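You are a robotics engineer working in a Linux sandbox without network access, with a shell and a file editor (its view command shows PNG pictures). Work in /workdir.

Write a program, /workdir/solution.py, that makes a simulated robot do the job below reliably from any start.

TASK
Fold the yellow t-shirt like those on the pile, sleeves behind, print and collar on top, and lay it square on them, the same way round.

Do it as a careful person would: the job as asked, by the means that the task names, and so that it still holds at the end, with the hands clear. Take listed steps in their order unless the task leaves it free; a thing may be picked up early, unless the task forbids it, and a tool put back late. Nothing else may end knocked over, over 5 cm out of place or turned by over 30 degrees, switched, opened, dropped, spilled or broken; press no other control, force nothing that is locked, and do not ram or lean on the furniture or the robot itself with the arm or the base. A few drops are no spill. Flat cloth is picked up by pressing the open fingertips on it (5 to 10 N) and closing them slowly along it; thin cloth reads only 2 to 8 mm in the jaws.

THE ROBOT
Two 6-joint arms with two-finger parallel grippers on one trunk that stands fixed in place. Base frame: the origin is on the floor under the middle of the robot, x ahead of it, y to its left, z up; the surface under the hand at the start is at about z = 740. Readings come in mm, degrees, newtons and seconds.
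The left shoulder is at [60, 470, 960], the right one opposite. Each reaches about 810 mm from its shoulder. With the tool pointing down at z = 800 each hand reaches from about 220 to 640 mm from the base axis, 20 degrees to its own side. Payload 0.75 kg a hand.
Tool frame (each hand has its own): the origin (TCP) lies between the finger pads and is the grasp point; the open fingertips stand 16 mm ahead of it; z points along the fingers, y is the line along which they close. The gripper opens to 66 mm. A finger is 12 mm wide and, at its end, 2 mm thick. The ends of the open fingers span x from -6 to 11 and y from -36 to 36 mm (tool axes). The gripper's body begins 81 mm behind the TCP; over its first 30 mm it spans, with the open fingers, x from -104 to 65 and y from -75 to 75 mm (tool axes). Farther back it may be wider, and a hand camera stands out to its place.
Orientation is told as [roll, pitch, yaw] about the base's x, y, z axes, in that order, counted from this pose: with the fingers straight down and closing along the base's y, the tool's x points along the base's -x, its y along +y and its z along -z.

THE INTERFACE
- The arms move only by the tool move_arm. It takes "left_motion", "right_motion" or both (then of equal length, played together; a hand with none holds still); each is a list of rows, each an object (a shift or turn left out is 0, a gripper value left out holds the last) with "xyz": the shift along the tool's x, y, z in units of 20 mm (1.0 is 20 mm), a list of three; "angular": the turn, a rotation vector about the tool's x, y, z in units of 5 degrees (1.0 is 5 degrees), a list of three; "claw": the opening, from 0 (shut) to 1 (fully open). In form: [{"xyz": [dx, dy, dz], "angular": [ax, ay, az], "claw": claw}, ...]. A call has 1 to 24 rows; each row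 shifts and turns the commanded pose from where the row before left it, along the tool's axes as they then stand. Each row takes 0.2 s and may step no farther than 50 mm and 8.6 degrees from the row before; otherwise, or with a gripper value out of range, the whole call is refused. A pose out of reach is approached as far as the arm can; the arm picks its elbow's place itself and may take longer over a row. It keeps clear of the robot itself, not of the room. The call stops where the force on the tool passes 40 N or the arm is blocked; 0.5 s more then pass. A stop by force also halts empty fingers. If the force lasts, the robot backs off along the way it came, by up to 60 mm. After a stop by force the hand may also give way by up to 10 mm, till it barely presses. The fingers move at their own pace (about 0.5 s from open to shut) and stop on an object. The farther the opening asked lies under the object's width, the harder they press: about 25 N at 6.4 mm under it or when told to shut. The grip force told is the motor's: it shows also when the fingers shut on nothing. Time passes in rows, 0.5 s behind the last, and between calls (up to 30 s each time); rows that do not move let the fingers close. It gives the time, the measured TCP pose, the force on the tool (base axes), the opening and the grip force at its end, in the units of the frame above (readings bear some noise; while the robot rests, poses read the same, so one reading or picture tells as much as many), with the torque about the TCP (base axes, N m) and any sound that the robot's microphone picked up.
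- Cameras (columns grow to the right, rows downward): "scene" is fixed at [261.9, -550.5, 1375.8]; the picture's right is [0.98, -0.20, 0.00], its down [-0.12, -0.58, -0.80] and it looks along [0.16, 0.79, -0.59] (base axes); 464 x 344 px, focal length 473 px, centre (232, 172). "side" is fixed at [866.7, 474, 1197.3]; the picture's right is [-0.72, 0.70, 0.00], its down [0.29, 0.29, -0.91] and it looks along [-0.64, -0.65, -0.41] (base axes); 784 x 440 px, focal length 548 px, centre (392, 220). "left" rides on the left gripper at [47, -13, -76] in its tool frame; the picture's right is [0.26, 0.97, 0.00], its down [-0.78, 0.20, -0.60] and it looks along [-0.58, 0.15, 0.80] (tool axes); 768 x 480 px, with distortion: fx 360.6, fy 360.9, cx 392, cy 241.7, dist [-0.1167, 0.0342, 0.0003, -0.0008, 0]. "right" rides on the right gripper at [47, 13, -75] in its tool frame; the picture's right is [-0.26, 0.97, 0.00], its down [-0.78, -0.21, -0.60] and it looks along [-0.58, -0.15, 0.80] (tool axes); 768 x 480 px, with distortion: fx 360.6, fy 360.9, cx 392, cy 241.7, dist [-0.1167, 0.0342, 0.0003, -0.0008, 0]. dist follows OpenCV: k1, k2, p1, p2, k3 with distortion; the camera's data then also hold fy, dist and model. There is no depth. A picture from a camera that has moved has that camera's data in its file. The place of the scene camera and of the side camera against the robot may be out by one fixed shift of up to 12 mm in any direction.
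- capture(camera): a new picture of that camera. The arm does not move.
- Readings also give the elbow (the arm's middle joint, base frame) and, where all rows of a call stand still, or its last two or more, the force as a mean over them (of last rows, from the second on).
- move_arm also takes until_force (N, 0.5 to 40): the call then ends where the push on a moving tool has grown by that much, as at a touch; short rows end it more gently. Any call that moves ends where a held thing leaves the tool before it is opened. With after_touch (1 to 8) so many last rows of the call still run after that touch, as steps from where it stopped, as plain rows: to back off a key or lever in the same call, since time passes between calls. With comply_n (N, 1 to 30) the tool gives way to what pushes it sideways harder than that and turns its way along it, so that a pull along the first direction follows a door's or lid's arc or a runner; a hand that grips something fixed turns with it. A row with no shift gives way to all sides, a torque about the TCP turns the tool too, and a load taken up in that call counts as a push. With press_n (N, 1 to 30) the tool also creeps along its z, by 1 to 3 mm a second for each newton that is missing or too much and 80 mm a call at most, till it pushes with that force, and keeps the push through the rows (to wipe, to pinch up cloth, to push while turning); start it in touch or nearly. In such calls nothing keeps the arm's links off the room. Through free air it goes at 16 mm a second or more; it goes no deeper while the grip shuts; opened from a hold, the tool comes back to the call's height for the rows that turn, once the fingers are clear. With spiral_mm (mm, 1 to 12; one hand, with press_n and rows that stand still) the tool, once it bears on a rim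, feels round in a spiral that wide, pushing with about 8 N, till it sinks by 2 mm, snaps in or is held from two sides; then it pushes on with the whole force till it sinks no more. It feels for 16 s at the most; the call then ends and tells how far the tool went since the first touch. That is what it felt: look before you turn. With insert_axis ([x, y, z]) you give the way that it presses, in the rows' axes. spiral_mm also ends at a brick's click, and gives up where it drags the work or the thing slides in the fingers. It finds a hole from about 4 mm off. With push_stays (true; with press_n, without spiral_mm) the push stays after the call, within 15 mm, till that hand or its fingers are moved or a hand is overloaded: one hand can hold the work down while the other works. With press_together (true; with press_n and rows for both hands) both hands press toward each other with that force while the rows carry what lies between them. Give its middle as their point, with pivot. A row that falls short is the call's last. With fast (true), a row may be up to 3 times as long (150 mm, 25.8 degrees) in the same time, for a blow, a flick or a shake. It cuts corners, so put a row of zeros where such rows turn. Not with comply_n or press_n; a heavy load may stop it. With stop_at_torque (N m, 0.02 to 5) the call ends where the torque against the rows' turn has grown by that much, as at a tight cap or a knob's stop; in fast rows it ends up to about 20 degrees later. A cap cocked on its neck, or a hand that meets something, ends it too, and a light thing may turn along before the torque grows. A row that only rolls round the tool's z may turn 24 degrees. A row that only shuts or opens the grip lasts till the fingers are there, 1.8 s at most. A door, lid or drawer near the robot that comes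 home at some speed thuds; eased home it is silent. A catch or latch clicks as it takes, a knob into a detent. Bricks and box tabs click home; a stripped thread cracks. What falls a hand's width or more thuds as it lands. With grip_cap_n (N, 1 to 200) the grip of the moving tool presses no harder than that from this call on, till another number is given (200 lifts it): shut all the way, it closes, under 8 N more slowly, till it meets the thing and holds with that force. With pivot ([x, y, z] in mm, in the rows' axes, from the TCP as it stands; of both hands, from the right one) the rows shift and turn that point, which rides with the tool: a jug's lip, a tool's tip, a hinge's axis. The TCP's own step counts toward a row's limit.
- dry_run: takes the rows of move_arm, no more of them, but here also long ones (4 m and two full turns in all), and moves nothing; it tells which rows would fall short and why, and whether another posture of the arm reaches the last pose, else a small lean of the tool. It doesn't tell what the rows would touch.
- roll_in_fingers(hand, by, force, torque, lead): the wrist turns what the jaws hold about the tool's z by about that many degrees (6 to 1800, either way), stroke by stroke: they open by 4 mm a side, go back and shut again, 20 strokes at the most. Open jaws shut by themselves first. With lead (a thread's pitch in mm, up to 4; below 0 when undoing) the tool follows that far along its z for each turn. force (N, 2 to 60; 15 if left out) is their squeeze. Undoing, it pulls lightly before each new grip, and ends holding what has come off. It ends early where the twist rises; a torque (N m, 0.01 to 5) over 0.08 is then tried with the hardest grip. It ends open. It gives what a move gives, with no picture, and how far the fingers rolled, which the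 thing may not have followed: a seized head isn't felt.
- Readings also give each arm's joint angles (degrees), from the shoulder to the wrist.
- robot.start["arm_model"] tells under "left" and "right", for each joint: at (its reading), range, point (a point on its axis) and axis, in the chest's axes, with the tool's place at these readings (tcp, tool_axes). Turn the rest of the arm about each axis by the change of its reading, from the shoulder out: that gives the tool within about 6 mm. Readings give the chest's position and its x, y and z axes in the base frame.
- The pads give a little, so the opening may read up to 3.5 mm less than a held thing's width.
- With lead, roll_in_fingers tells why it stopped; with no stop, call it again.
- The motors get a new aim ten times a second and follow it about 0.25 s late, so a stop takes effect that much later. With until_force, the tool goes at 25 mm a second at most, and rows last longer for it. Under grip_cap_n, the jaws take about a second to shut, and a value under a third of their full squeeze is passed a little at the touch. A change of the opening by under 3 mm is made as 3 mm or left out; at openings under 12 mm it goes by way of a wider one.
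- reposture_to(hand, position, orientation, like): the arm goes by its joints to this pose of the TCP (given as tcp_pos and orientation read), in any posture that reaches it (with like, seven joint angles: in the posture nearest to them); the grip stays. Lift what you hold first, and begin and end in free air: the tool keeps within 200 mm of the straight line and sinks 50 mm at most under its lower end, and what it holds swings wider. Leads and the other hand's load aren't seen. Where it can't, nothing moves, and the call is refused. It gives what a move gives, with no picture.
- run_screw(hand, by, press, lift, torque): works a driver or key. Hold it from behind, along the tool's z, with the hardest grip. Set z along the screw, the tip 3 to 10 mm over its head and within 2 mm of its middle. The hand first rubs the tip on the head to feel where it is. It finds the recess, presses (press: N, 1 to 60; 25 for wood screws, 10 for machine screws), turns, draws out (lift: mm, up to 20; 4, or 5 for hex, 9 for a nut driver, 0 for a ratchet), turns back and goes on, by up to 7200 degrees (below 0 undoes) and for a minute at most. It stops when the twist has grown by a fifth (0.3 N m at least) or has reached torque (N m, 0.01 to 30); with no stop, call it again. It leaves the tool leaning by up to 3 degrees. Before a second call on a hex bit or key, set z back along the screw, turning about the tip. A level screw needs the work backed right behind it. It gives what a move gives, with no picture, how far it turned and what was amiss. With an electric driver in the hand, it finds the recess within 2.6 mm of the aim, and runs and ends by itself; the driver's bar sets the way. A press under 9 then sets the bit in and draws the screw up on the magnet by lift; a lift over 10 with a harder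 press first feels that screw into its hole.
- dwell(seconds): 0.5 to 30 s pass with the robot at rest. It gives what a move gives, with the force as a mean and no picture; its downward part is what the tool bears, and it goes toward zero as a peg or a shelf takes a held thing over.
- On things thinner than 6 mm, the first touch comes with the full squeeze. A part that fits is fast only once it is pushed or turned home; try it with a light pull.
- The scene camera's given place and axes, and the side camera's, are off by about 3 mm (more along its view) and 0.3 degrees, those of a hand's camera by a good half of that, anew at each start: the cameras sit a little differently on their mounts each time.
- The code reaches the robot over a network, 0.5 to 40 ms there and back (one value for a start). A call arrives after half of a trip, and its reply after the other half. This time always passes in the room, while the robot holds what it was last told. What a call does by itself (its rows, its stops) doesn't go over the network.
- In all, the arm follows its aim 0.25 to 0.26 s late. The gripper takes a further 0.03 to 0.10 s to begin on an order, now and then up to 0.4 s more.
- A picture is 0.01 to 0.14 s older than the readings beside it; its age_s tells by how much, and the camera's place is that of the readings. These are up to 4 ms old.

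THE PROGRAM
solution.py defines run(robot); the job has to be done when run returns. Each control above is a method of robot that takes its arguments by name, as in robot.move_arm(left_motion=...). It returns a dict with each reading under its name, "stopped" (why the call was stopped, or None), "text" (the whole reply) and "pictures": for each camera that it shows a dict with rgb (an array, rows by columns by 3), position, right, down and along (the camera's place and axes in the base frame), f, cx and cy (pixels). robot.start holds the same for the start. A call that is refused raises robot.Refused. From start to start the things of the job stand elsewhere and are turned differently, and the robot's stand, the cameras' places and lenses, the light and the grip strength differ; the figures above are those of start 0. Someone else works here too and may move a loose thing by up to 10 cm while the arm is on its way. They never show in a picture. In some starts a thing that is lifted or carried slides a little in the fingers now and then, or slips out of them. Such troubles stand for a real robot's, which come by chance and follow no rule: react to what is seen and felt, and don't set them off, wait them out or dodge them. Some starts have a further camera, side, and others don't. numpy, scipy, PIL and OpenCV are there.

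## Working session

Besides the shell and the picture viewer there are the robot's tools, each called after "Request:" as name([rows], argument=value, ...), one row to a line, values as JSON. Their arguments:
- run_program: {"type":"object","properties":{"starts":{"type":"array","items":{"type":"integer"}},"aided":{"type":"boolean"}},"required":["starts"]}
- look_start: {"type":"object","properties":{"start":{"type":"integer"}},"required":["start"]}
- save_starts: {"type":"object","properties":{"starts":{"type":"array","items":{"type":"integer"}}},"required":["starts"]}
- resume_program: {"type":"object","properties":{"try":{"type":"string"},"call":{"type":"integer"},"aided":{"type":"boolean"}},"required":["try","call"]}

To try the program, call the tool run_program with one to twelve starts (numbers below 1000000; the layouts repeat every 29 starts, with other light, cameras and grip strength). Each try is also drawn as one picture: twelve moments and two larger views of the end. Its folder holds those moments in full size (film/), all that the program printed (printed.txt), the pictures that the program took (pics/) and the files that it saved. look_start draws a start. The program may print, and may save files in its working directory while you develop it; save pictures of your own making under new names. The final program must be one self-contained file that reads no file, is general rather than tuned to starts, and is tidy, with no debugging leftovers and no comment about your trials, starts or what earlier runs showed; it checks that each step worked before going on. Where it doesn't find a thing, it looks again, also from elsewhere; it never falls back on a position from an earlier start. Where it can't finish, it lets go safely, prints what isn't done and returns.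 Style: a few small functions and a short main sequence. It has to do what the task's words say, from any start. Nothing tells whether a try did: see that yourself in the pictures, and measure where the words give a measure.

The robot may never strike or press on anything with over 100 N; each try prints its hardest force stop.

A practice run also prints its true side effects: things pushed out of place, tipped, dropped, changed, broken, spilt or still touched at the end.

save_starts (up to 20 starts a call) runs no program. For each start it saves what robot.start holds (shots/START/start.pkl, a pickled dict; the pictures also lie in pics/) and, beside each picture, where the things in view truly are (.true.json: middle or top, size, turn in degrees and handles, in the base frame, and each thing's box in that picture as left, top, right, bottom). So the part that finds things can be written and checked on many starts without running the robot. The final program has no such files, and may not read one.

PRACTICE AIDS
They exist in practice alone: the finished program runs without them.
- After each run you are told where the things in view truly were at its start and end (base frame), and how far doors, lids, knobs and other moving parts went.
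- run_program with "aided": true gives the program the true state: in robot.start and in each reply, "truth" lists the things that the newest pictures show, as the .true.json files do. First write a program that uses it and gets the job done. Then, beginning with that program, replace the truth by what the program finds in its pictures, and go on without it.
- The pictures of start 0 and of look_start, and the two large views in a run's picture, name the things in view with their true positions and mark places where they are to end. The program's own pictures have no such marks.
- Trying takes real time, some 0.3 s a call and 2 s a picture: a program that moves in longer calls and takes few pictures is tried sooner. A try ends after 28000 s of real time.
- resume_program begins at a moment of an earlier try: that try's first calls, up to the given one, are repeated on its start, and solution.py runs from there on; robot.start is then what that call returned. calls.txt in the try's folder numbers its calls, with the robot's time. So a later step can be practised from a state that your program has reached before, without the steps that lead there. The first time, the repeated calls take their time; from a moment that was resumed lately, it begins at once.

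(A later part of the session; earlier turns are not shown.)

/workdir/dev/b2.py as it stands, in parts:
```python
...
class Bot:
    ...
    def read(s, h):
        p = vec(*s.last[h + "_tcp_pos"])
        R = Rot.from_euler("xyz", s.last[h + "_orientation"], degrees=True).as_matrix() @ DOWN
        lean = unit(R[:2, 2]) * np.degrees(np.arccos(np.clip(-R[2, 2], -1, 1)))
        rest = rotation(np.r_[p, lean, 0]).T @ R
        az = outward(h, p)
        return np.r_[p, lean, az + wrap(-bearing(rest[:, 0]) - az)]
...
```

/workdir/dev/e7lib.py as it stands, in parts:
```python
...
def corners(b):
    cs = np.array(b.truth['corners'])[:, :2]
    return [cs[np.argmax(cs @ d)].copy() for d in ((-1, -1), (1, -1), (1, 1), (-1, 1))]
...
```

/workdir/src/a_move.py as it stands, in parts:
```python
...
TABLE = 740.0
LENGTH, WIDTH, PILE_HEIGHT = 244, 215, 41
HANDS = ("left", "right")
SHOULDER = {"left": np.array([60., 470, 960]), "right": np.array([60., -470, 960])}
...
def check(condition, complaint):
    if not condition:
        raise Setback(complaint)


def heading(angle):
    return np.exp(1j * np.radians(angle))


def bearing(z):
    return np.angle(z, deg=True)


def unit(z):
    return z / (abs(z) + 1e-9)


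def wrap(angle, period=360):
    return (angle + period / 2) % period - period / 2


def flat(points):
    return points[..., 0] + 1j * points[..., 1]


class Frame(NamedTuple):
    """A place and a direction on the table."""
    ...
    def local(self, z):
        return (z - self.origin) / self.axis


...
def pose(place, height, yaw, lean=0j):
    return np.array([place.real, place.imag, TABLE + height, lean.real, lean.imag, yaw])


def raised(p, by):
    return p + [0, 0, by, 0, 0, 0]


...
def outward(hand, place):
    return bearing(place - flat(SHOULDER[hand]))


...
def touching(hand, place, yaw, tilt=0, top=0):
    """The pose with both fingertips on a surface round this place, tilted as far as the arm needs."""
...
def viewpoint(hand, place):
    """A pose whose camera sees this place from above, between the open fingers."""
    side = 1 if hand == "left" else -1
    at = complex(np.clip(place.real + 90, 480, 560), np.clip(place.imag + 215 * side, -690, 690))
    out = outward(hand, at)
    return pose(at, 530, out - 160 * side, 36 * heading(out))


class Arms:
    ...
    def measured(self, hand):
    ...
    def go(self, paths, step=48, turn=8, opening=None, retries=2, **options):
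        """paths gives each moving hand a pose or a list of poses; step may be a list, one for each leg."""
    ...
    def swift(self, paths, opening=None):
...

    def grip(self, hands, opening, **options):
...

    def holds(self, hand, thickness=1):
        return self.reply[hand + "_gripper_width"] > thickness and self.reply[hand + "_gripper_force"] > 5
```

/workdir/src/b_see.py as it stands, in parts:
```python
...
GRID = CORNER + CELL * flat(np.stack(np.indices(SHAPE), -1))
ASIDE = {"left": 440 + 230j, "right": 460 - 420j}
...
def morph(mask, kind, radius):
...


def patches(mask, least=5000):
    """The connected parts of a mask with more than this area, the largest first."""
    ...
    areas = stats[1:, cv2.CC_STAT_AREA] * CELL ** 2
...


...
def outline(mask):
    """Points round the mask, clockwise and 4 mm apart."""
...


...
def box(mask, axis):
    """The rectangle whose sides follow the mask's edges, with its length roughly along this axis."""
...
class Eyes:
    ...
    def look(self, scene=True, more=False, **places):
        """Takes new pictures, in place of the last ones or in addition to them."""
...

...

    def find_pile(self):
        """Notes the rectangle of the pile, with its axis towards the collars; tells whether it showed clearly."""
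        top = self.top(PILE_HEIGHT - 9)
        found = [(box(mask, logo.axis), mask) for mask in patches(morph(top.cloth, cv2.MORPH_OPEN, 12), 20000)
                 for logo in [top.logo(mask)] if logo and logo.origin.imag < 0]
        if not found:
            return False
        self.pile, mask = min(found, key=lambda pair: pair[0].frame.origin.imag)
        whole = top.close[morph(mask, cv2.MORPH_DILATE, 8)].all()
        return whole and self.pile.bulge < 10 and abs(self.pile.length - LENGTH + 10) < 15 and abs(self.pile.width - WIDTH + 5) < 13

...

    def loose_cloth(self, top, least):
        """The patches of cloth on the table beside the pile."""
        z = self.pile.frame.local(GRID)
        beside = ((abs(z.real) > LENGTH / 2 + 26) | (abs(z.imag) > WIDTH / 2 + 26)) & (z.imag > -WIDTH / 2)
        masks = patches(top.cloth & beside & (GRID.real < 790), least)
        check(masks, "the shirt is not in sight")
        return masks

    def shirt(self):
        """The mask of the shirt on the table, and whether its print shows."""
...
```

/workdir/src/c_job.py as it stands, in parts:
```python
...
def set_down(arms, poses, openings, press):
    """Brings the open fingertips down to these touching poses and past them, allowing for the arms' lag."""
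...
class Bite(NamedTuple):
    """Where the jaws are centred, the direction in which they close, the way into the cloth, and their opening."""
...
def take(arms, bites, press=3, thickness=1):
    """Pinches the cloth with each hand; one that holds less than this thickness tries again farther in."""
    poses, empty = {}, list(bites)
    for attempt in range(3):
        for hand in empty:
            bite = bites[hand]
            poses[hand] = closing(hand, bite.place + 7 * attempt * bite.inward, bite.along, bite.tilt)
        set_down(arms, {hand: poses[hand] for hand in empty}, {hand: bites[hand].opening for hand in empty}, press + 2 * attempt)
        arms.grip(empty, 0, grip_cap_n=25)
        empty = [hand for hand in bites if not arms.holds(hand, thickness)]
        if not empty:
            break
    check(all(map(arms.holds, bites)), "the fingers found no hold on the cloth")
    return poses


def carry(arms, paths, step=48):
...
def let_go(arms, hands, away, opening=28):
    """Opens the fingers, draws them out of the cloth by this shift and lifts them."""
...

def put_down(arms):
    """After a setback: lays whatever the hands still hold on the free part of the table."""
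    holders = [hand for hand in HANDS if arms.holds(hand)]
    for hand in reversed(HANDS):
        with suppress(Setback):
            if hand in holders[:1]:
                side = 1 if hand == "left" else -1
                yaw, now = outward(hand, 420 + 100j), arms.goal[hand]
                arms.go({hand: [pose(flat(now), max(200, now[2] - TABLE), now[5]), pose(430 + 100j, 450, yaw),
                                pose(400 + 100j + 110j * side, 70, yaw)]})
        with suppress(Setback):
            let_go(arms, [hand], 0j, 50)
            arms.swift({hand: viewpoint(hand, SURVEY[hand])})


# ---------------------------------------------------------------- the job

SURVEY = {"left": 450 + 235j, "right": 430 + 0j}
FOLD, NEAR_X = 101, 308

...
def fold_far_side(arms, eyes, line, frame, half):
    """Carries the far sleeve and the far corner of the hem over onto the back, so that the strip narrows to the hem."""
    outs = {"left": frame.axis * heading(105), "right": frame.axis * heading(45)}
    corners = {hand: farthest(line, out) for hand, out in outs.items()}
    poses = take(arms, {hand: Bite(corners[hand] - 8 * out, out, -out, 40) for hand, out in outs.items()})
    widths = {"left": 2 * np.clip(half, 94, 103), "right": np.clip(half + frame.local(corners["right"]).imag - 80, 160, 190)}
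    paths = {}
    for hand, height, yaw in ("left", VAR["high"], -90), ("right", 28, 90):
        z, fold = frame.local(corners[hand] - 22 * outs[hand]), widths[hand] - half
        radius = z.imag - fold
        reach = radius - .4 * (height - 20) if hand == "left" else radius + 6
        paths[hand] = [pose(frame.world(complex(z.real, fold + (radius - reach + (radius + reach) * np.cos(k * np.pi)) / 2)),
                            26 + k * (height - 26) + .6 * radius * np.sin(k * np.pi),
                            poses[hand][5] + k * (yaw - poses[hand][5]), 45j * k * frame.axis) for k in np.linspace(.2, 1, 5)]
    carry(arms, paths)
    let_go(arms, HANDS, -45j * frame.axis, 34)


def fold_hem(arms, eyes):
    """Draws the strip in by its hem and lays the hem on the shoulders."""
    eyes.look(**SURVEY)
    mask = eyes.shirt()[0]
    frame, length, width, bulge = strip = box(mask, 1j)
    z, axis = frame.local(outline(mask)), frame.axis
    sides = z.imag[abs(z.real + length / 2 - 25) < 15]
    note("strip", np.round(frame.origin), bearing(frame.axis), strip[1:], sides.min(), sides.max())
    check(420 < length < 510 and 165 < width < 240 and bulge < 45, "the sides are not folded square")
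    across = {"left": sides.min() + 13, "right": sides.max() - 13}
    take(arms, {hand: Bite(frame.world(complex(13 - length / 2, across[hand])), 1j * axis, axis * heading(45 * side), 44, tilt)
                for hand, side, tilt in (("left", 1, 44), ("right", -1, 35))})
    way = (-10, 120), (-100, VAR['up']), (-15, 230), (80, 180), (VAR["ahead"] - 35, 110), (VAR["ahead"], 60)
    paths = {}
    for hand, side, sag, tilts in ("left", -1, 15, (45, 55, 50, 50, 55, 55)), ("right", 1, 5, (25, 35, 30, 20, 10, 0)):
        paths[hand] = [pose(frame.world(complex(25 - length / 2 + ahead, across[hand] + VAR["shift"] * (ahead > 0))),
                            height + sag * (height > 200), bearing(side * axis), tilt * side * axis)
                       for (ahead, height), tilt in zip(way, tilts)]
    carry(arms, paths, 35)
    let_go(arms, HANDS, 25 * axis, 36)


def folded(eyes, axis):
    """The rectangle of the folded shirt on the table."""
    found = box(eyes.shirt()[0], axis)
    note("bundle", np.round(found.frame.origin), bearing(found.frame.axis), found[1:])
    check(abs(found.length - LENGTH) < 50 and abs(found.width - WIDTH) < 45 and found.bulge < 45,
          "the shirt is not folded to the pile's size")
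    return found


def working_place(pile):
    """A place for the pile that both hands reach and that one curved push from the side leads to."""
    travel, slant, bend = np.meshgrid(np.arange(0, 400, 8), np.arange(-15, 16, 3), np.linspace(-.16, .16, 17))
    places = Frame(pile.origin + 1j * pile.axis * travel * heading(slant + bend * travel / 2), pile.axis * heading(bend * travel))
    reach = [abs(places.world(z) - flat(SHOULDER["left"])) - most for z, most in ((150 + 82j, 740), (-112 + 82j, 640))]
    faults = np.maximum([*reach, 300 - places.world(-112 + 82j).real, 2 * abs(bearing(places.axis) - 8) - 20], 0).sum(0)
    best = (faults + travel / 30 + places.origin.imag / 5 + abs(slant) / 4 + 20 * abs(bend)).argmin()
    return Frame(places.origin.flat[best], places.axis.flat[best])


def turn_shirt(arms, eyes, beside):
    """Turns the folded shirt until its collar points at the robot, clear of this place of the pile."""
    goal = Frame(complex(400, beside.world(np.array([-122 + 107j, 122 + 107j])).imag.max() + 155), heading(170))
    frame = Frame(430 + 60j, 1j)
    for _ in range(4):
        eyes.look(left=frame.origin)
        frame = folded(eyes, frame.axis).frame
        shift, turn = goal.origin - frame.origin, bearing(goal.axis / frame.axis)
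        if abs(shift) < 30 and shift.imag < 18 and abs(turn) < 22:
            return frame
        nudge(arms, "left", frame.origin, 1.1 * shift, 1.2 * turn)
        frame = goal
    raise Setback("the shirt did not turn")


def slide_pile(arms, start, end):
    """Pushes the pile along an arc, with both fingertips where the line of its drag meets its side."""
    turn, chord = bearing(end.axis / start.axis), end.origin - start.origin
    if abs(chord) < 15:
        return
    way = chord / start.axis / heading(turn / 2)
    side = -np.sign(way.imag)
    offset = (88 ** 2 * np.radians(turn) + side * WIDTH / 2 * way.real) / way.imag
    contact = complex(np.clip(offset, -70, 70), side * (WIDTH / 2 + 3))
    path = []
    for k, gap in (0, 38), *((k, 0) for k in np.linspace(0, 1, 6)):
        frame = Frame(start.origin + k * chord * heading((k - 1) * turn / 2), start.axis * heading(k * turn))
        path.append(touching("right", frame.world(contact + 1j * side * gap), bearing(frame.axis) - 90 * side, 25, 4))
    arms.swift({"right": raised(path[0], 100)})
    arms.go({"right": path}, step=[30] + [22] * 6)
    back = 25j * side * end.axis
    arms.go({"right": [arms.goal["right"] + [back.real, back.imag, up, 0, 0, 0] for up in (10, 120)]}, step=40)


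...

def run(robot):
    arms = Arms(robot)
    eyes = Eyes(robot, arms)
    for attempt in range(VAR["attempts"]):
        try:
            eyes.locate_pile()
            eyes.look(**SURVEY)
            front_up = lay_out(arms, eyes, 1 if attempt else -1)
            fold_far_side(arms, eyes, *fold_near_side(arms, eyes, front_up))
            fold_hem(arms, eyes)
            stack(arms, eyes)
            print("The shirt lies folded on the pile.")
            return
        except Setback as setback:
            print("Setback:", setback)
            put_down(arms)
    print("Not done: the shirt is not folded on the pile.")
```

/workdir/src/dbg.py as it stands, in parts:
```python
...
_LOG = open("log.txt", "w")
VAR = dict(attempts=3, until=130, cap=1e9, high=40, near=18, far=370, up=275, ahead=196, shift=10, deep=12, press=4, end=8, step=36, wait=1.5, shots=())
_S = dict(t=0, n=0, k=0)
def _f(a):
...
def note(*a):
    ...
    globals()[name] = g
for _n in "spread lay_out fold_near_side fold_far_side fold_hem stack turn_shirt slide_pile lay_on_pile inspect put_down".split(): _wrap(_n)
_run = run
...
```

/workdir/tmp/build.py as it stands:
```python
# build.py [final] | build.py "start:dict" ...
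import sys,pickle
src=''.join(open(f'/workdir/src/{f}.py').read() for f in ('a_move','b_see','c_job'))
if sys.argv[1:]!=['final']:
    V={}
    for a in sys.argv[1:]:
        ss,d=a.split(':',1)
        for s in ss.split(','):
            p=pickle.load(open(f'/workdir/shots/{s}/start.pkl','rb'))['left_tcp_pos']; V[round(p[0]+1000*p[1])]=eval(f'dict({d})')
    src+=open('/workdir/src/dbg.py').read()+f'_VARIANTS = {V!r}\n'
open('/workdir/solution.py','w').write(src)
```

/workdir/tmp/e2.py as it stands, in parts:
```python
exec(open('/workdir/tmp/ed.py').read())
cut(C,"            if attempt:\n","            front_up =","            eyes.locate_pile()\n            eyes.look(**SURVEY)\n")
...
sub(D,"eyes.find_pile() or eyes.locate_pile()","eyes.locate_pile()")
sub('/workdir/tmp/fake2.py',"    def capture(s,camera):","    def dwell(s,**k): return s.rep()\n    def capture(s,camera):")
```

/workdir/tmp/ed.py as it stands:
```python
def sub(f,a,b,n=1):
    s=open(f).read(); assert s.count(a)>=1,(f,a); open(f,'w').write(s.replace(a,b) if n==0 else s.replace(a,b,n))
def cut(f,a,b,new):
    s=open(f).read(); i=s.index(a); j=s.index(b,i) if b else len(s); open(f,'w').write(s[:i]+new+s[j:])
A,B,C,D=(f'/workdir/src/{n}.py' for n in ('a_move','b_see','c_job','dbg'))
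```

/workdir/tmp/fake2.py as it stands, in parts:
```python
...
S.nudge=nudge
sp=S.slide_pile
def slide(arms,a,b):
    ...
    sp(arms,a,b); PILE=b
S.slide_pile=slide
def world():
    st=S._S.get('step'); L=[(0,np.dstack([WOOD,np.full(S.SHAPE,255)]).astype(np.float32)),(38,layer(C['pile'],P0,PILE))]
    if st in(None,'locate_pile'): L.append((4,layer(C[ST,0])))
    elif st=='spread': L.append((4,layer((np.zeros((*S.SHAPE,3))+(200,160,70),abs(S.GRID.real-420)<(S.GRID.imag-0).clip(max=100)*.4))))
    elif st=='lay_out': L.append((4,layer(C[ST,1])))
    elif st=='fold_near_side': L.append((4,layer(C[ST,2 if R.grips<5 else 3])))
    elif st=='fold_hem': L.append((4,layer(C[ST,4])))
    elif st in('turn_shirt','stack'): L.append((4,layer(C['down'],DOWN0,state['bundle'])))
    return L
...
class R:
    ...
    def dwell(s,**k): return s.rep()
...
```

View /workdir/tmp/a.png

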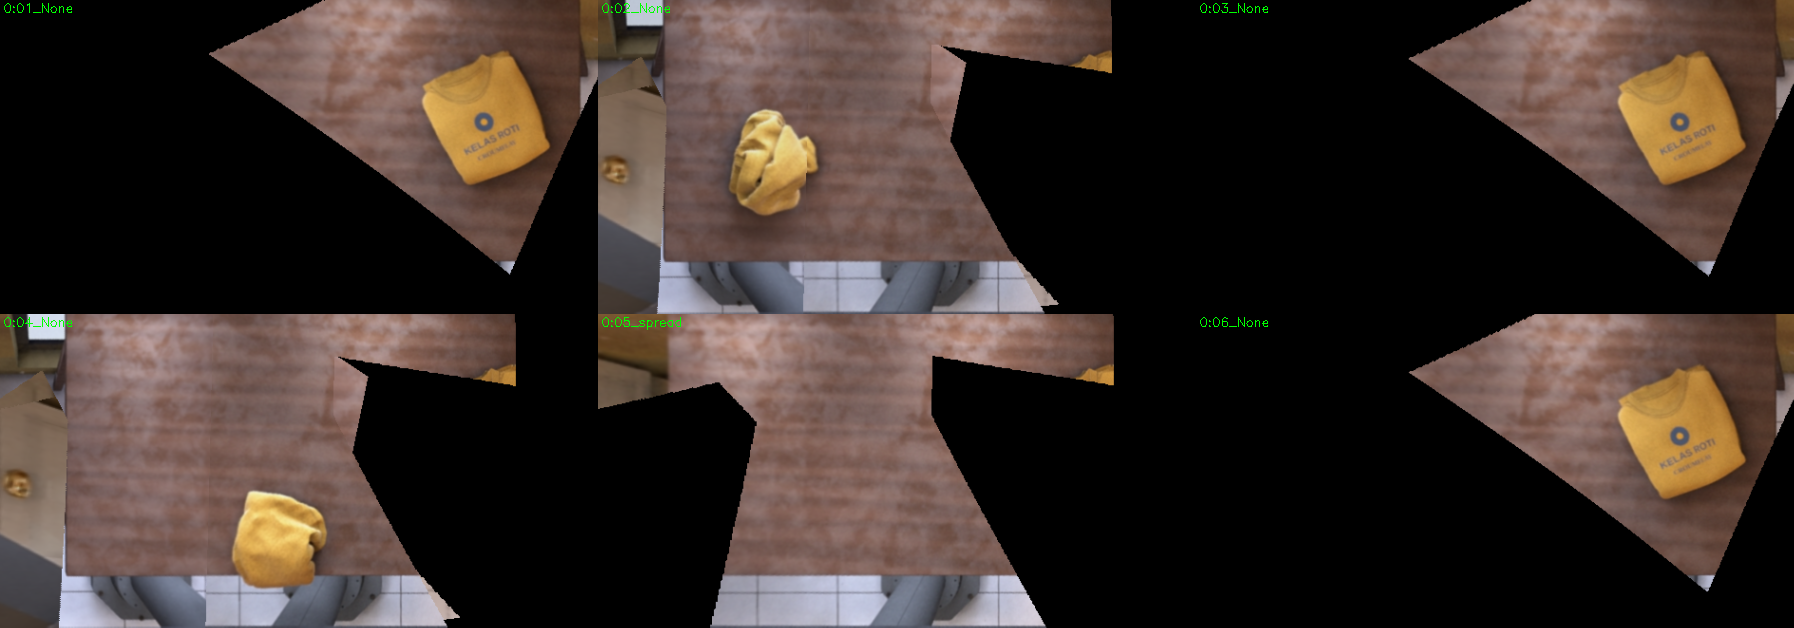

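```bash
cd /workdir; cat > tmp/bw.py <<'E'
# bw.py RUN...: bite widths by step
import sys,glob,re,collections
D=collections.defaultdict(list)
for r in sys.argv[1:]:
  for f in glob.glob(f'runs/{r}_*/log.txt'):
    st=None; w={}
    for l in open(f):
        if 'STEP' in l: st=l.split()[-1]
        if 'diagonal' in l: st='shoulder'
        m=re.search(r'\. (left|right) .* w (\S+)',l)
        if m:
            x=float(m[2])
            if x<20<w.get(m[1],66): D[st,m[1]].append(x)
            w[m[1]]=x
for k,v in sorted(D.items()): print(*k,' '.join(f'{x:.1f}' for x in sorted(v)))
E
python3 tmp/bw.py 047 048
cat > tmp/e3.py <<'E'
exec(open('/workdir/tmp/ed.py').read())
sub(A,'''        return self.reply[hand + "_gripper_width"] > thickness and self.reply[hand + "_gripper_force"] > 5''',
'''        return thickness < self.reply[hand + "_gripper_width"] < 24''')
sub(C,'''        set_down(arms, {hand: poses[hand] for hand in empty}, {hand: bites[hand].opening for hand in empty}, press + 2 * attempt)
        arms.grip(empty, 0, grip_cap_n=25)
''','''        try:
            set_down(arms, {hand: poses[hand] for hand in empty}, {hand: bites[hand].opening for hand in empty}, press + 2 * attempt)
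            arms.grip(empty, 0, grip_cap_n=25)
        except Setback:
            arms.go({hand: raised(arms.goal[hand], 2) for hand in empty})
            arms.grip(empty, 0, grip_cap_n=25)
''')
cut(C,"def put_down","# ---------------------------------------------------------------- the job",'''def put_down(arms):
    """After a setback: lays whatever the hands still hold on the free part of the table."""
    keeper = next(filter(arms.holds, HANDS), None)
    for hand in sorted(HANDS, key=lambda hand: hand == keeper):
        with suppress(Setback):
            if hand == keeper:
                end = 410 + (290j if hand == "left" else 20j)
                yaw, now = outward(hand, 420 + 130j), arms.goal[hand]
                arms.go({hand: [pose(flat(now), max(330, now[2] - TABLE), now[5]), pose(430 + 130j, 450, yaw), pose(end, 70, yaw)]})
        with suppress(Setback):
            if arms.goal[hand][2] < TABLE + 450 or arms.holds(hand):
                let_go(arms, [hand], 0j, 50)
            arms.swift({hand: viewpoint(hand, SURVEY[hand])})


''')
sub(C,"FOLD, NEAR_X = 101, 308","FOLD, NEAR_X = 104, 308")
cut(C,"    widths = {","    carry(arms, paths)\n    let_go(arms, HANDS, -45j",'''    hem, shoulder = frame.local(corners["right"]), 1j * (2 * np.clip(half, 99, 108) - half)
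    end = complex(hem.real, max(hem.imag - VAR["flap"], VAR["hem"] - half))
    frame = Frame(frame.world(shoulder), frame.axis * unit(end - shoulder))
    paths = {}
    for hand, height, yaw in ("left", 40, -90), ("right", 28, 90):
        z = frame.local(corners[hand] - 22 * outs[hand])
        landing = z.imag - 8 if hand == "left" else z.imag + 6
        paths[hand] = [pose(frame.world(z - .5j * (z.imag + landing) * (1 - np.cos(k * np.pi))),
                            26 + k * (height - 26) + .6 * z.imag * np.sin(k * np.pi),
                            poses[hand][5] + k * (yaw - poses[hand][5]), 45j * k * frame.axis) for k in np.linspace(.2, 1, 5)]
''')
cut(C,"def fold_hem","def folded",'''def fold_hem(arms, eyes):
    """Draws the strip in by its hem and lays the hem on the shoulders."""
    eyes.look(**SURVEY)
    mask = eyes.shirt()[0]
    frame, length, width, bulge = strip = box(mask, 1j)
    z = frame.local(outline(mask))
    hem, shoulders = (z.imag[abs(z.real - at) < 15] for at in (25 - length / 2, length / 2 - 75))
    note("strip", np.round(frame.origin), bearing(frame.axis), strip[1:], np.ptp(hem), np.ptp(shoulders))
    check(420 < length < 510 and 160 < width < 235 and bulge < 45, "the sides are not folded square")
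    start, end = (frame.world(complex(at, (sides.min() + sides.max()) / 2)) for at, sides in ((-length / 2, hem), (length / 2 - 75, shoulders)))
    axis, half = unit(end - start), np.ptp(hem) / 2 - 13
    frame = Frame(start, axis)
    way = (15, 120), (-75, VAR['up']), (10, 230), (105, 180), (VAR["ahead"] - 35, 110), (VAR["ahead"], 50)
    if VAR['one']:
        yaw = take(arms, {"right": Bite(frame.world(10), axis, axis, 50)}, thickness=2.4)["right"][5]
        carry(arms, {"right": [pose(frame.world(ahead), height, yaw) for ahead, height in way]}, 35)
        return let_go(arms, ["right"], 25 * axis, 36)
    take(arms, {hand: Bite(frame.world(13 - 1j * side * half), 1j * axis, axis * heading(45 * side), 44, tilt)
                for hand, side, tilt in (("left", 1, 44), ("right", -1, 35))}, thickness=1.7)
    paths = {}
    for hand, side, sag, tilts in ("left", -1, 15, (45, 55, 50, 50, 55, 55)), ("right", 1, 5, (25, 35, 30, 20, 10, 0)):
        paths[hand] = [pose(frame.world(complex(ahead, side * half + VAR["shift"] * (ahead > 20))),
                            max(height, 60) + sag * (height > 200), bearing(side * axis), tilt * side * axis)
                       for (ahead, height), tilt in zip(way, tilts)]
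    carry(arms, paths, 35)
    let_go(arms, HANDS, 25 * axis, 36)


''')
cut(C,"def working_place","def turn_shirt",'''def awkwardness(pile):
    """By how much a pile standing there lies outside what both hands can cover."""
    reach = [abs(pile.world(z) - flat(SHOULDER["left"])) - most for z, most in ((140 + 58j, 745), (-108 + 58j, 660))]
    return np.maximum([*reach, 295 - pile.world(-108 + 58j).real, 2 * abs(bearing(pile.axis) - 8) - 24], 0).sum(0)


def working_place(pile):
    """A place for the pile that both hands reach and that one curved push from the side leads to."""
    travel, slant, bend = np.meshgrid(np.arange(0, 440, 8), np.arange(-12, 13, 3), np.linspace(-.16, .16, 17))
    places = Frame(pile.origin + 1j * pile.axis * travel * heading(slant + bend * travel / 2), pile.axis * heading(bend * travel))
    cost = awkwardness(places) + travel / 30 + np.maximum(places.origin.imag + 160, 0) / 3 + abs(slant) / 2 + 20 * abs(bend)
    return Frame(places.origin.flat[cost.argmin()], places.axis.flat[cost.argmin()])


''')
cut(C,"def slide_pile","def run(",'''def push(arms, start, end):
    """Pushes the pile along an arc, with both fingertips where the line of its drag meets its side."""
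    turn, chord = bearing(end.axis / start.axis), end.origin - start.origin
    way = chord / start.axis / heading(turn / 2)
    side = -np.sign(way.imag)
    offset = (88 ** 2 * np.radians(turn) + side * WIDTH / 2 * way.real) / way.imag
    contact = complex(np.clip(offset, -70, 70), side * (WIDTH / 2 - 2))
    path = []
    for k, gap in (0, 42), *((k, 0) for k in np.linspace(0, 1, 7)):
        frame = Frame(start.origin + k * chord * heading((k - 1) * turn / 2), start.axis * heading(k * turn))
        path.append(touching("right", frame.world(contact + 1j * side * gap), bearing(frame.axis) - 90 * side, 20, 8))
    arms.swift({"right": raised(path[0], 100)})
    with suppress(Setback):
        lag = 0
        for leg in path[:2], path[2:4], path[4:6], path[6:]:
            arms.go({"right": [raised(p, lag) for p in leg]}, step=24)
            lag = np.clip((arms.sent["right"] - arms.measured("right"))[2], -8, 5)
    back = 25j * side * end.axis
    arms.go({"right": [arms.goal["right"] + [back.real, back.imag, up, 0, 0, 0] for up in (10, 120)]}, step=40)


def slide_pile(arms, eyes, goal, laden=False):
    """Pushes the pile from its side towards this place and looks where it has got to."""
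    push(arms, eyes.pile.frame, goal)
    eyes.pile = eyes.pile._replace(frame=goal)
    return eyes.locate_pile(laden)


def fetch_pile(arms, eyes):
    """Slides the pile within reach of both hands."""
    for _ in range(3):
        place = working_place(eyes.pile.frame)
        note("fetch", np.round(place.origin), bearing(place.axis), awkwardness(eyes.pile.frame), awkwardness(place))
        if awkwardness(eyes.pile.frame) < 25 or abs(place.origin - eyes.pile.frame.origin) < 20:
            break
        slide_pile(arms, eyes, place)
    check(awkwardness(eyes.pile.frame) < 70, "the pile did not come within reach")
    return eyes.pile.frame


def return_pile(arms, eyes, home):
    """Slides the pile back; it may stay turned a little where that lets the push run straighter."""
    for _ in range(3):
        pile = eyes.pile.frame
        note("return", np.round(home.local(pile.origin)), bearing(pile.axis / home.axis))
        if abs(pile.local(home.origin).imag) < 22:
            break
        slant = wrap(bearing((home.origin - pile.origin) / (pile.axis + home.axis)) + 90, 180)
        slide_pile(arms, eyes, Frame(home.origin, home.axis * heading(np.clip(2 * (slant - np.clip(slant, -5, 5)), -14, 14))), True)


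def lay_on_pile(arms, shirt, pile):
    """Lifts the shirt by its fold, hangs its collar over the pile's far edge and draws it flat."""
    frame, length, _, _ = shirt
    half, tilt, fold, sides = VAR["half"], VAR["tilt"], 12 - length / 2, {"left": -1, "right": 1}
    poses = take(arms, {hand: Bite(frame.world(complex(fold, side * half)), frame.axis, frame.axis, 52, tilt)
                        for hand, side in sides.items()}, press=4, thickness=2.4)
    turn, end = bearing(-pile.axis / frame.axis), VAR["end"] - np.clip(length + 5, 236, 270) / 2
    way = [(frame.world(fold - ahead), height, 0, 0) for ahead, height in ((10, 60), (20, 180), (15, 290))]
    way += [(pile.world(ahead), PILE_HEIGHT + height, 1, lean)
            for ahead, height, lean in ((140, 262, 15), (130, 228, 15), (85, 215, 20), (10, 162, 20), (-65, 75, 20), (end, 32, 20))]
    paths = {}
    for hand, side in sides.items():
        outs = 1j * side * frame.axis, -1j * side * pile.axis
        paths[hand] = [pose(place + (half + VAR["taut"]) * outs[k], height, poses[hand][5] + k * turn, lean * pile.axis - tilt * outs[k])
                       for place, height, k, lean in way]
    carry(arms, {hand: path[:4] for hand, path in paths.items()}, [48, 48, 48, 36])
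    arms.robot.dwell(seconds=1)
    carry(arms, {hand: path[4:] for hand, path in paths.items()}, 35)
    let_go(arms, HANDS, -30 * pile.axis, 36)


def inspect(eyes, pile):
    """Measures the shirt on the pile by its print and by the outline of both."""
    eyes.look(scene=False, right=pile.origin)
    top = eyes.top(PILE_HEIGHT + 10)
    mask = patches(top.cloth & (abs(GRID - pile.origin) < 300))[0]
    logo = top.logo(mask)
    z, found = pile.local(outline(mask)), box(mask, pile.axis)
    note("on pile", logo and np.round(pile.local(logo.origin)), z.real.min(), z.real.max(), z.imag.min(), z.imag.max(),
         bearing(found.frame.axis / pile.axis), found[1:])


def stack(arms, eyes):
    """Slides the pile within reach of both hands, lays the shirt on it, and slides it back."""
    frame = turn_shirt(arms, eyes, working_place(eyes.locate_pile()))
    home = eyes.locate_pile()
    note("home", np.round(home.origin), bearing(home.axis))
    try:
        place = fetch_pile(arms, eyes)
        eyes.look(left=frame.origin + 40j)
        lay_on_pile(arms, folded(eyes, frame.axis), place)
        inspect(eyes, place)
    except Setback:
        put_down(arms)
        raise
    finally:
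        return_pile(arms, eyes, home)


''')
cut(B,"    def find_pile(self","    def loose_cloth",'''    def find_pile(self, laden=False):
        """Notes the rectangle of the pile, with its axis towards the collars; tells whether it showed clearly."""
        top = self.top(PILE_HEIGHT + (5 if laden else -9))
        masks = patches(morph(top.cloth, cv2.MORPH_OPEN, 12), 20000)
        if laden:
            found = [(box(mask, self.pile.frame.axis), mask) for mask in masks]
        else:
            found = [(box(mask, logo.axis), mask) for mask in masks for logo in [top.logo(mask)] if logo and logo.origin.imag < 0]
        if not found:
            return False
        self.pile, mask = min(found, key=lambda pair: pair[0].frame.origin.imag)
        sized = self.pile.bulge < 10 and abs(self.pile.length - LENGTH + 10) < 15 and abs(self.pile.width - WIDTH + 5) < 18
        return top.close[morph(mask, cv2.MORPH_DILATE, 8)].all() and (sized or laden)

    def locate_pile(self, laden=False):
        """Looks at the pile, from more sides if it does not show clearly."""
        for shift in 0, -80 + 80j, -120j, 80 + 150j:
            self.look(scene=False, more=shift != 0, right=shift + (self.pile.frame.origin if self.pile else ASIDE["right"]))
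            clear = self.find_pile(laden)
            note("laden" if laden else "clear", clear, *(np.round(self.pile.frame.origin), bearing(self.pile.frame.axis), self.pile[1:]) if self.pile else ())
            if clear:
                break
        check(self.pile, "the pile is not in sight")
        return self.pile.frame

''')
cut(D,"VAR = dict(","_S = dict","VAR = dict(attempts=3, until=130, cap=1e9, near=18, far=370, up=262, ahead=211, shift=-5, end=14, flap=100, hem=138, one=0, half=55, tilt=38, taut=4, shots=())\n")
sub(D,"turn_shirt slide_pile","turn_shirt return_pile slide_pile")
s=open('/workdir/tmp/fake2.py').read()
s=s.replace("sp=S.slide_pile","sp=S.push").replace("S.slide_pile=slide","S.push=slide").replace("('turn_shirt','stack')","('turn_shirt','stack','slide_pile')"); open('/workdir/tmp/fake2.py','w').write(s)
E
python3 tmp/e3.py; python3 tmp/build.py "24:one=1"; python3 tmp/fake2.py 24 583-320j 12 | tail -3; grep '!!\|CRASH\|SETB\|fetch\|return \|Error\|laden' tmp/f/log.txt | cut -c1-200;  python3 tmp/build.py; python3 tmp/fake2.py 24 467-456j -29 | tail -3; grep '!!\|CRASH\|SETB\|fetch\|return \|Error\|laden' tmp/f/log.txt | cut -c1-200
```

```text
fold_far_side left 2.0 2.1 2.2 2.2 2.2 2.2 2.3 2.4 2.4 2.4 2.4 2.6 2.6 2.8 2.8 2.8 2.8 2.9 2.9
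fold_far_side right 1.8 2.2 2.2 2.3 2.3 2.3 2.4 2.4 2.5 2.5 2.5 2.5 2.5 2.6 2.6 2.8 2.8 2.8 2.8
fold_hem left 1.4 1.7 2.2 2.2 2.2 2.8 2.9 3.3 3.4 3.5 3.5 3.5 3.8 3.8 3.9 4.1 4.5 5.9
fold_hem right 0.0 0.0 1.6 1.7 1.8 1.9 2.0 2.3 2.4 2.5 2.5 2.8 2.8 3.1 3.4 3.6 3.7 4.2 4.4 5.7
fold_near_side left 2.8 2.8 2.8 2.9 3.0 3.0 3.0 3.0 3.0 3.0 3.0 3.0 3.0 3.1 3.1 3.1 3.1 3.2 3.2 3.3 3.3 3.3 3.4 3.4 3.8 3.8 4.2
fold_near_side right 1.9 2.2 2.3 2.3 2.4 2.7 2.8 3.0 3.0 3.0 3.2 3.2 3.3 3.3 3.4 3.4 3.4 3.4 3.5 3.5 3.5 3.5 3.6 3.6 3.6 3.6 4.2
lay_on_pile left 0.0 2.0 2.1 2.8 3.3 3.3 3.3 4.2 4.5 4.6 6.3 6.4 6.5 6.5 6.5 7.0 7.0 7.5 8.8 10.8
lay_on_pile right 3.2 3.4 3.8 3.9 4.2 4.2 4.2 4.3 4.3 4.5 4.5 4.8 5.0 5.2 5.4 5.5 5.6 6.4 6.8
open_hem left 3.1 4.1 4.8
open_hem right 1.9 2.4 2.7 2.7 2.7 2.7 3.1 3.2
shoulder left 2.8 3.0 3.0 3.0 3.1 3.1 3.1 3.2 3.2 3.2 3.3 3.3 3.3 3.3 3.3 3.4 3.4 3.4 3.4 3.5 3.5 3.6 3.9 4.1 4.4 4.9
spread left 3.4 3.6 3.6 3.7 3.8 4.1 4.2 4.2 4.2 4.2 4.2 4.3 4.3 4.3 4.3 4.4 4.5 4.5 4.5 4.5 4.5 4.6 4.7 4.7 4.7 4.7 4.8 4.8 4.8 4.8 4.8 5.1 5.2 5.3 7.8 8.1 8.3 9.2
spread right 2.6 2.7 2.9 3.0 3.2 3.3 3.3 3.3 3.4 3.5 3.6 3.8 3.9 4.0 4.2 4.2 4.2 4.2 4.2 4.2 4.2 4.6 4.6 4.6 4.9 4.9 5.0 5.1 5.2 5.2 5.3 5.8 7.9 8.7 9.3
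The shirt lies folded on the pile.
128s #98 fetch (489-133j) 17.1 406.8 0.0
138s #106 fetch (489-131j) 17.9 0.0 0.0
143s #111   !! pile right [480.6  82.6 766.    9.2  38.9  76.7] 786.3
143s #111   !! pile right [480.6  82.6 755.3   9.2  38.9  76.7] 775.6
144s #112   !! pile right [480.6  82.6 755.3   9.2  38.9  76.7] 775.6
156s #120 return (-50+203j) 4.9
169s #128 laden True (584-323j) 26.5 (225.1 200.4 2.1)
169s #128 return (-1-4j) 13.5
The shirt lies folded on the pile.
128s #98 fetch (442-159j) 13.4 624.3 0.0
139s #106 fetch (442-158j) 14.4 0.0 0.0
144s #111   !! pile right [480.5  49.2 766.    8.8  37.   76.6] 789.9
144s #111   !! pile right [480.5  49.2 755.4   8.8  37.   76.6] 779.2
145s #112   !! pile right [480.5  49.2 755.4   8.8  37.   76.6] 779.2
154s #117   !! path left [ 297.3 -134.   841.    28.8  -31.8  -75.6] 25.3 [ 174.4 -201.2  837.3]
157s #120 return (-161+250j) 42.4
171s #128 laden False (467-459j) -14.1 (225.2 200.5 1.7)
172s #130 laden True (466-458j) -14.2 (225.4 200.2 1.8)
172s #130 return (1-3j) 13.9
```

```bash
cd /workdir && wc -l src/*.py && cat src/a_move.py
```

```text
  209 src/a_move.py
  306 src/b_see.py
  393 src/c_job.py
   95 src/dbg.py
   27 src/exp.py
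 1030 total
"""Folds the t-shirt like those on the pile and lays it on them.

Places on the table are complex numbers x + iy (mm), angles are degrees, heights count from the table's top.
A pose is [x, y, z, lean towards x, lean towards y, yaw]; the fingers close across the yaw.
"""
from contextlib import suppress
from typing import NamedTuple

import cv2
import numpy as np
from scipy import ndimage
from scipy.optimize import least_squares
from scipy.spatial.transform import Rotation

TABLE = 740.0
LENGTH, WIDTH, PILE_HEIGHT = 244, 215, 41
HANDS = ("left", "right")
SHOULDER = {"left": np.array([60., 470, 960]), "right": np.array([60., -470, 960])}
DOWN = np.diag([-1., 1, -1])


class Setback(Exception):
    """A step did not work."""


def check(condition, complaint):
    if not condition:
        raise Setback(complaint)


def heading(angle):
    return np.exp(1j * np.radians(angle))


def bearing(z):
    return np.angle(z, deg=True)


def unit(z):
    return z / (abs(z) + 1e-9)


def wrap(angle, period=360):
    return (angle + period / 2) % period - period / 2


def flat(points):
    return points[..., 0] + 1j * points[..., 1]


class Frame(NamedTuple):
    """A place and a direction on the table."""
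    origin: complex
    axis: complex

    def world(self, z):
        return self.origin + self.axis * z

    def local(self, z):
        return (z - self.origin) / self.axis


# ---------------------------------------------------------------- moving

def pose(place, height, yaw, lean=0j):
    return np.array([place.real, place.imag, TABLE + height, lean.real, lean.imag, yaw])


def raised(p, by):
    return p + [0, 0, by, 0, 0, 0]


def rotation(p):
    lean = Rotation.from_rotvec([p[4], -p[3], 0], degrees=True)
    return (lean * Rotation.from_euler("z", p[5], degrees=True)).as_matrix() @ DOWN


def outward(hand, place):
    return bearing(place - flat(SHOULDER[hand]))


def slack(hand, position, leans):
    """How far inside the arm's range the tool is at this position, for each of these leans."""
    leans = np.radians(np.atleast_2d(leans))
    tilt = np.linalg.norm(leans, axis=1)
    tool = np.c_[leans * np.sinc(tilt / np.pi)[:, None], -np.cos(tilt)]
    wrist = position - 200 * tool - SHOULDER[hand]
    radius, span = abs(flat(wrist)), np.linalg.norm(wrist, axis=1)
    slope, bend = np.arctan2(radius, wrist[:, 2]), np.arccos(np.minimum(span / 606, 1))
    along = (tool[:, 2] + 1j * (flat(tool) / unit(flat(wrist))).real) * np.exp(-1j * (slope + bend))
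    pitch = np.degrees(np.arccos(np.clip(along.real, -1, 1)))
    return np.min([595 - span, 2 * (78.8 - np.degrees(slope - bend)), 2 * (120 - pitch), 100 * along.imag - 12], axis=0)


def reachable(hand, p):
    """The pose, leaning more or less far away from the shoulder and drawn back towards it as the arm needs."""
    out = heading(outward(hand, flat(p)))
    way = np.array([out.real, out.imag])
    leans = np.linspace([p[3:5]] * 2, np.outer((110, -10), way), 220).reshape(-1, 2)
    for back in range(0, 100, 3):
        position = p[:3] - back * np.r_[way, 0]
        room = np.minimum(slack(hand, position, leans), 0)
        if room.max() == 0:
            break
    return np.r_[position, leans[room.argmax()], p[5]]


def touching(hand, place, yaw, tilt=0, top=0):
    """The pose with both fingertips on a surface round this place, tilted as far as the arm needs."""
    for lean in sorted(range(47), key=lambda lean: abs(lean - tilt)):
        p = pose(place, top, yaw, lean * heading(yaw))
        axes = rotation(p)
        p[:2] -= (axes @ [5, 0, 16])[:2]
        p[2] -= min((axes @ [x, 0, 16])[2] for x in (-6, 11))
        if slack(hand, p[:3], p[3:5])[0] >= 0:
            break
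    return p


def closing(hand, place, along, tilt=0):
    """The touching pose that closes as nearly along this direction as the arm can."""
    out = outward(hand, place)
    bias = -25 if hand == "left" else 25
    off = wrap(bearing(along) + 90 - out - bias, 180) + bias
    for cut in range(0, 120, 5):
        p = touching(hand, place, out + np.sign(off) * max(abs(off) - cut, 0), tilt)
        if slack(hand, p[:3], p[3:5])[0] >= 0:
            return p
    raise Setback(f"the {hand} hand does not reach the cloth")


def viewpoint(hand, place):
    """A pose whose camera sees this place from above, between the open fingers."""
    side = 1 if hand == "left" else -1
    at = complex(np.clip(place.real + 90, 480, 560), np.clip(place.imag + 215 * side, -690, 690))
    out = outward(hand, at)
    return pose(at, 530, out - 160 * side, 36 * heading(out))


class Arms:
    """Moves the hands along lists of poses."""

    def __init__(self, robot):
        self.robot, self.reply = robot, robot.start
        self.goal = {hand: self.measured(hand) for hand in HANDS}
        self.sent = dict(self.goal)

    def measured(self, hand):
        position = np.array(self.reply[hand + "_tcp_pos"], float)
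        axes = Rotation.from_euler("xyz", self.reply[hand + "_orientation"], degrees=True).as_matrix() @ DOWN
        lean = unit(flat(axes[:, 2])) * np.degrees(np.arccos(np.clip(-axes[2, 2], -1, 1)))
        p = np.r_[position, lean.real, lean.imag, 0]
        out = outward(hand, flat(p))
        p[5] = out + wrap(-bearing(flat((rotation(p).T @ axes)[:, 0])) - out)
        return p

    def rows(self, legs, step, turn):
        """Equally many rows for each hand, from the first pose of its leg to the second."""
        paths = {hand: np.array([self.sent[hand], *(reachable(hand, p) for p in np.linspace(*leg, 13)[1:])])
                 for hand, leg in legs.items()}
        cost = np.zeros(12)
        for path in paths.values():
            turns = Rotation.from_matrix([rotation(p).T @ rotation(q) for p, q in zip(path, path[1:])])
            shifts = np.linalg.norm(np.diff(path[:, :3], axis=0), axis=1)
            cost = np.max([cost, shifts / step, np.degrees(turns.magnitude()) / turn], axis=0)
        time = np.r_[0, np.cumsum(cost + 1e-6)]
        ticks = np.linspace(0, time[-1], int(time[-1]) + 2)
        rows = {}
        for hand, path in paths.items():
            self.goal[hand], self.sent[hand] = legs[hand][1], path[-1]
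            path = np.array([np.interp(ticks, time, column) for column in path.T]).T
            rows[hand] = [{"xyz": list(rotation(p).T @ (q - p)[:3] / 20),
                           "angular": list(Rotation.from_matrix(rotation(p).T @ rotation(q)).as_rotvec(True) / 5)}
                          for p, q in zip(path, path[1:])]
        return rows

    def call(self, rows, **options):
        """Plays the rows; tells whether the arms could follow them all."""
        self.reply = self.robot.move_arm(**{hand + "_motion": rows[hand] for hand in rows}, **options)
        short = self.reply["stopped"] or "out of reach" in self.reply["text"]
        for hand in rows if short else ():
            self.goal[hand] = self.sent[hand] = self.measured(hand)
        check(not self.reply["stopped"], self.reply["stopped"])
        return not short

    def go(self, paths, step=48, turn=8, opening=None, retries=2, **options):
        """paths gives each moving hand a pose or a list of poses; step may be a list, one for each leg."""
        paths = {hand: np.atleast_2d(path) for hand, path in paths.items()}
        rows = {hand: [] for hand in paths}
        for i, size in enumerate(np.broadcast_to(step, max(map(len, paths.values())))):
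            legs = {hand: (self.goal[hand], path[min(i, len(path) - 1)]) for hand, path in paths.items()}
            for hand, leg in self.rows(legs, size, turn).items():
                rows[hand] += leg if opening is None else [dict(row, claw=opening[hand] / 66) for row in leg]
        for i in range(0, max(map(len, rows.values())), 24):
            if not self.call({hand: rows[hand][i:i + 24] for hand in rows}, **options):
                if max(np.linalg.norm((path[-1] - self.goal[hand])[:3]) for hand, path in paths.items()) > 30:
                    check(retries, "a pose is out of reach")
                    self.go({hand: path[-1] for hand, path in paths.items()}, np.max(step), turn, opening, retries - 1, **options)
                return

    def swift(self, paths, opening=None):
        self.go(paths, step=90, turn=22, opening=opening or dict.fromkeys(paths, 66), fast=True)

    def grip(self, hands, opening, **options):
        self.call({hand: [{"claw": opening / 66}] for hand in hands}, **options)

    def holds(self, hand, thickness=1):
        return thickness < self.reply[hand + "_gripper_width"] < 24
```

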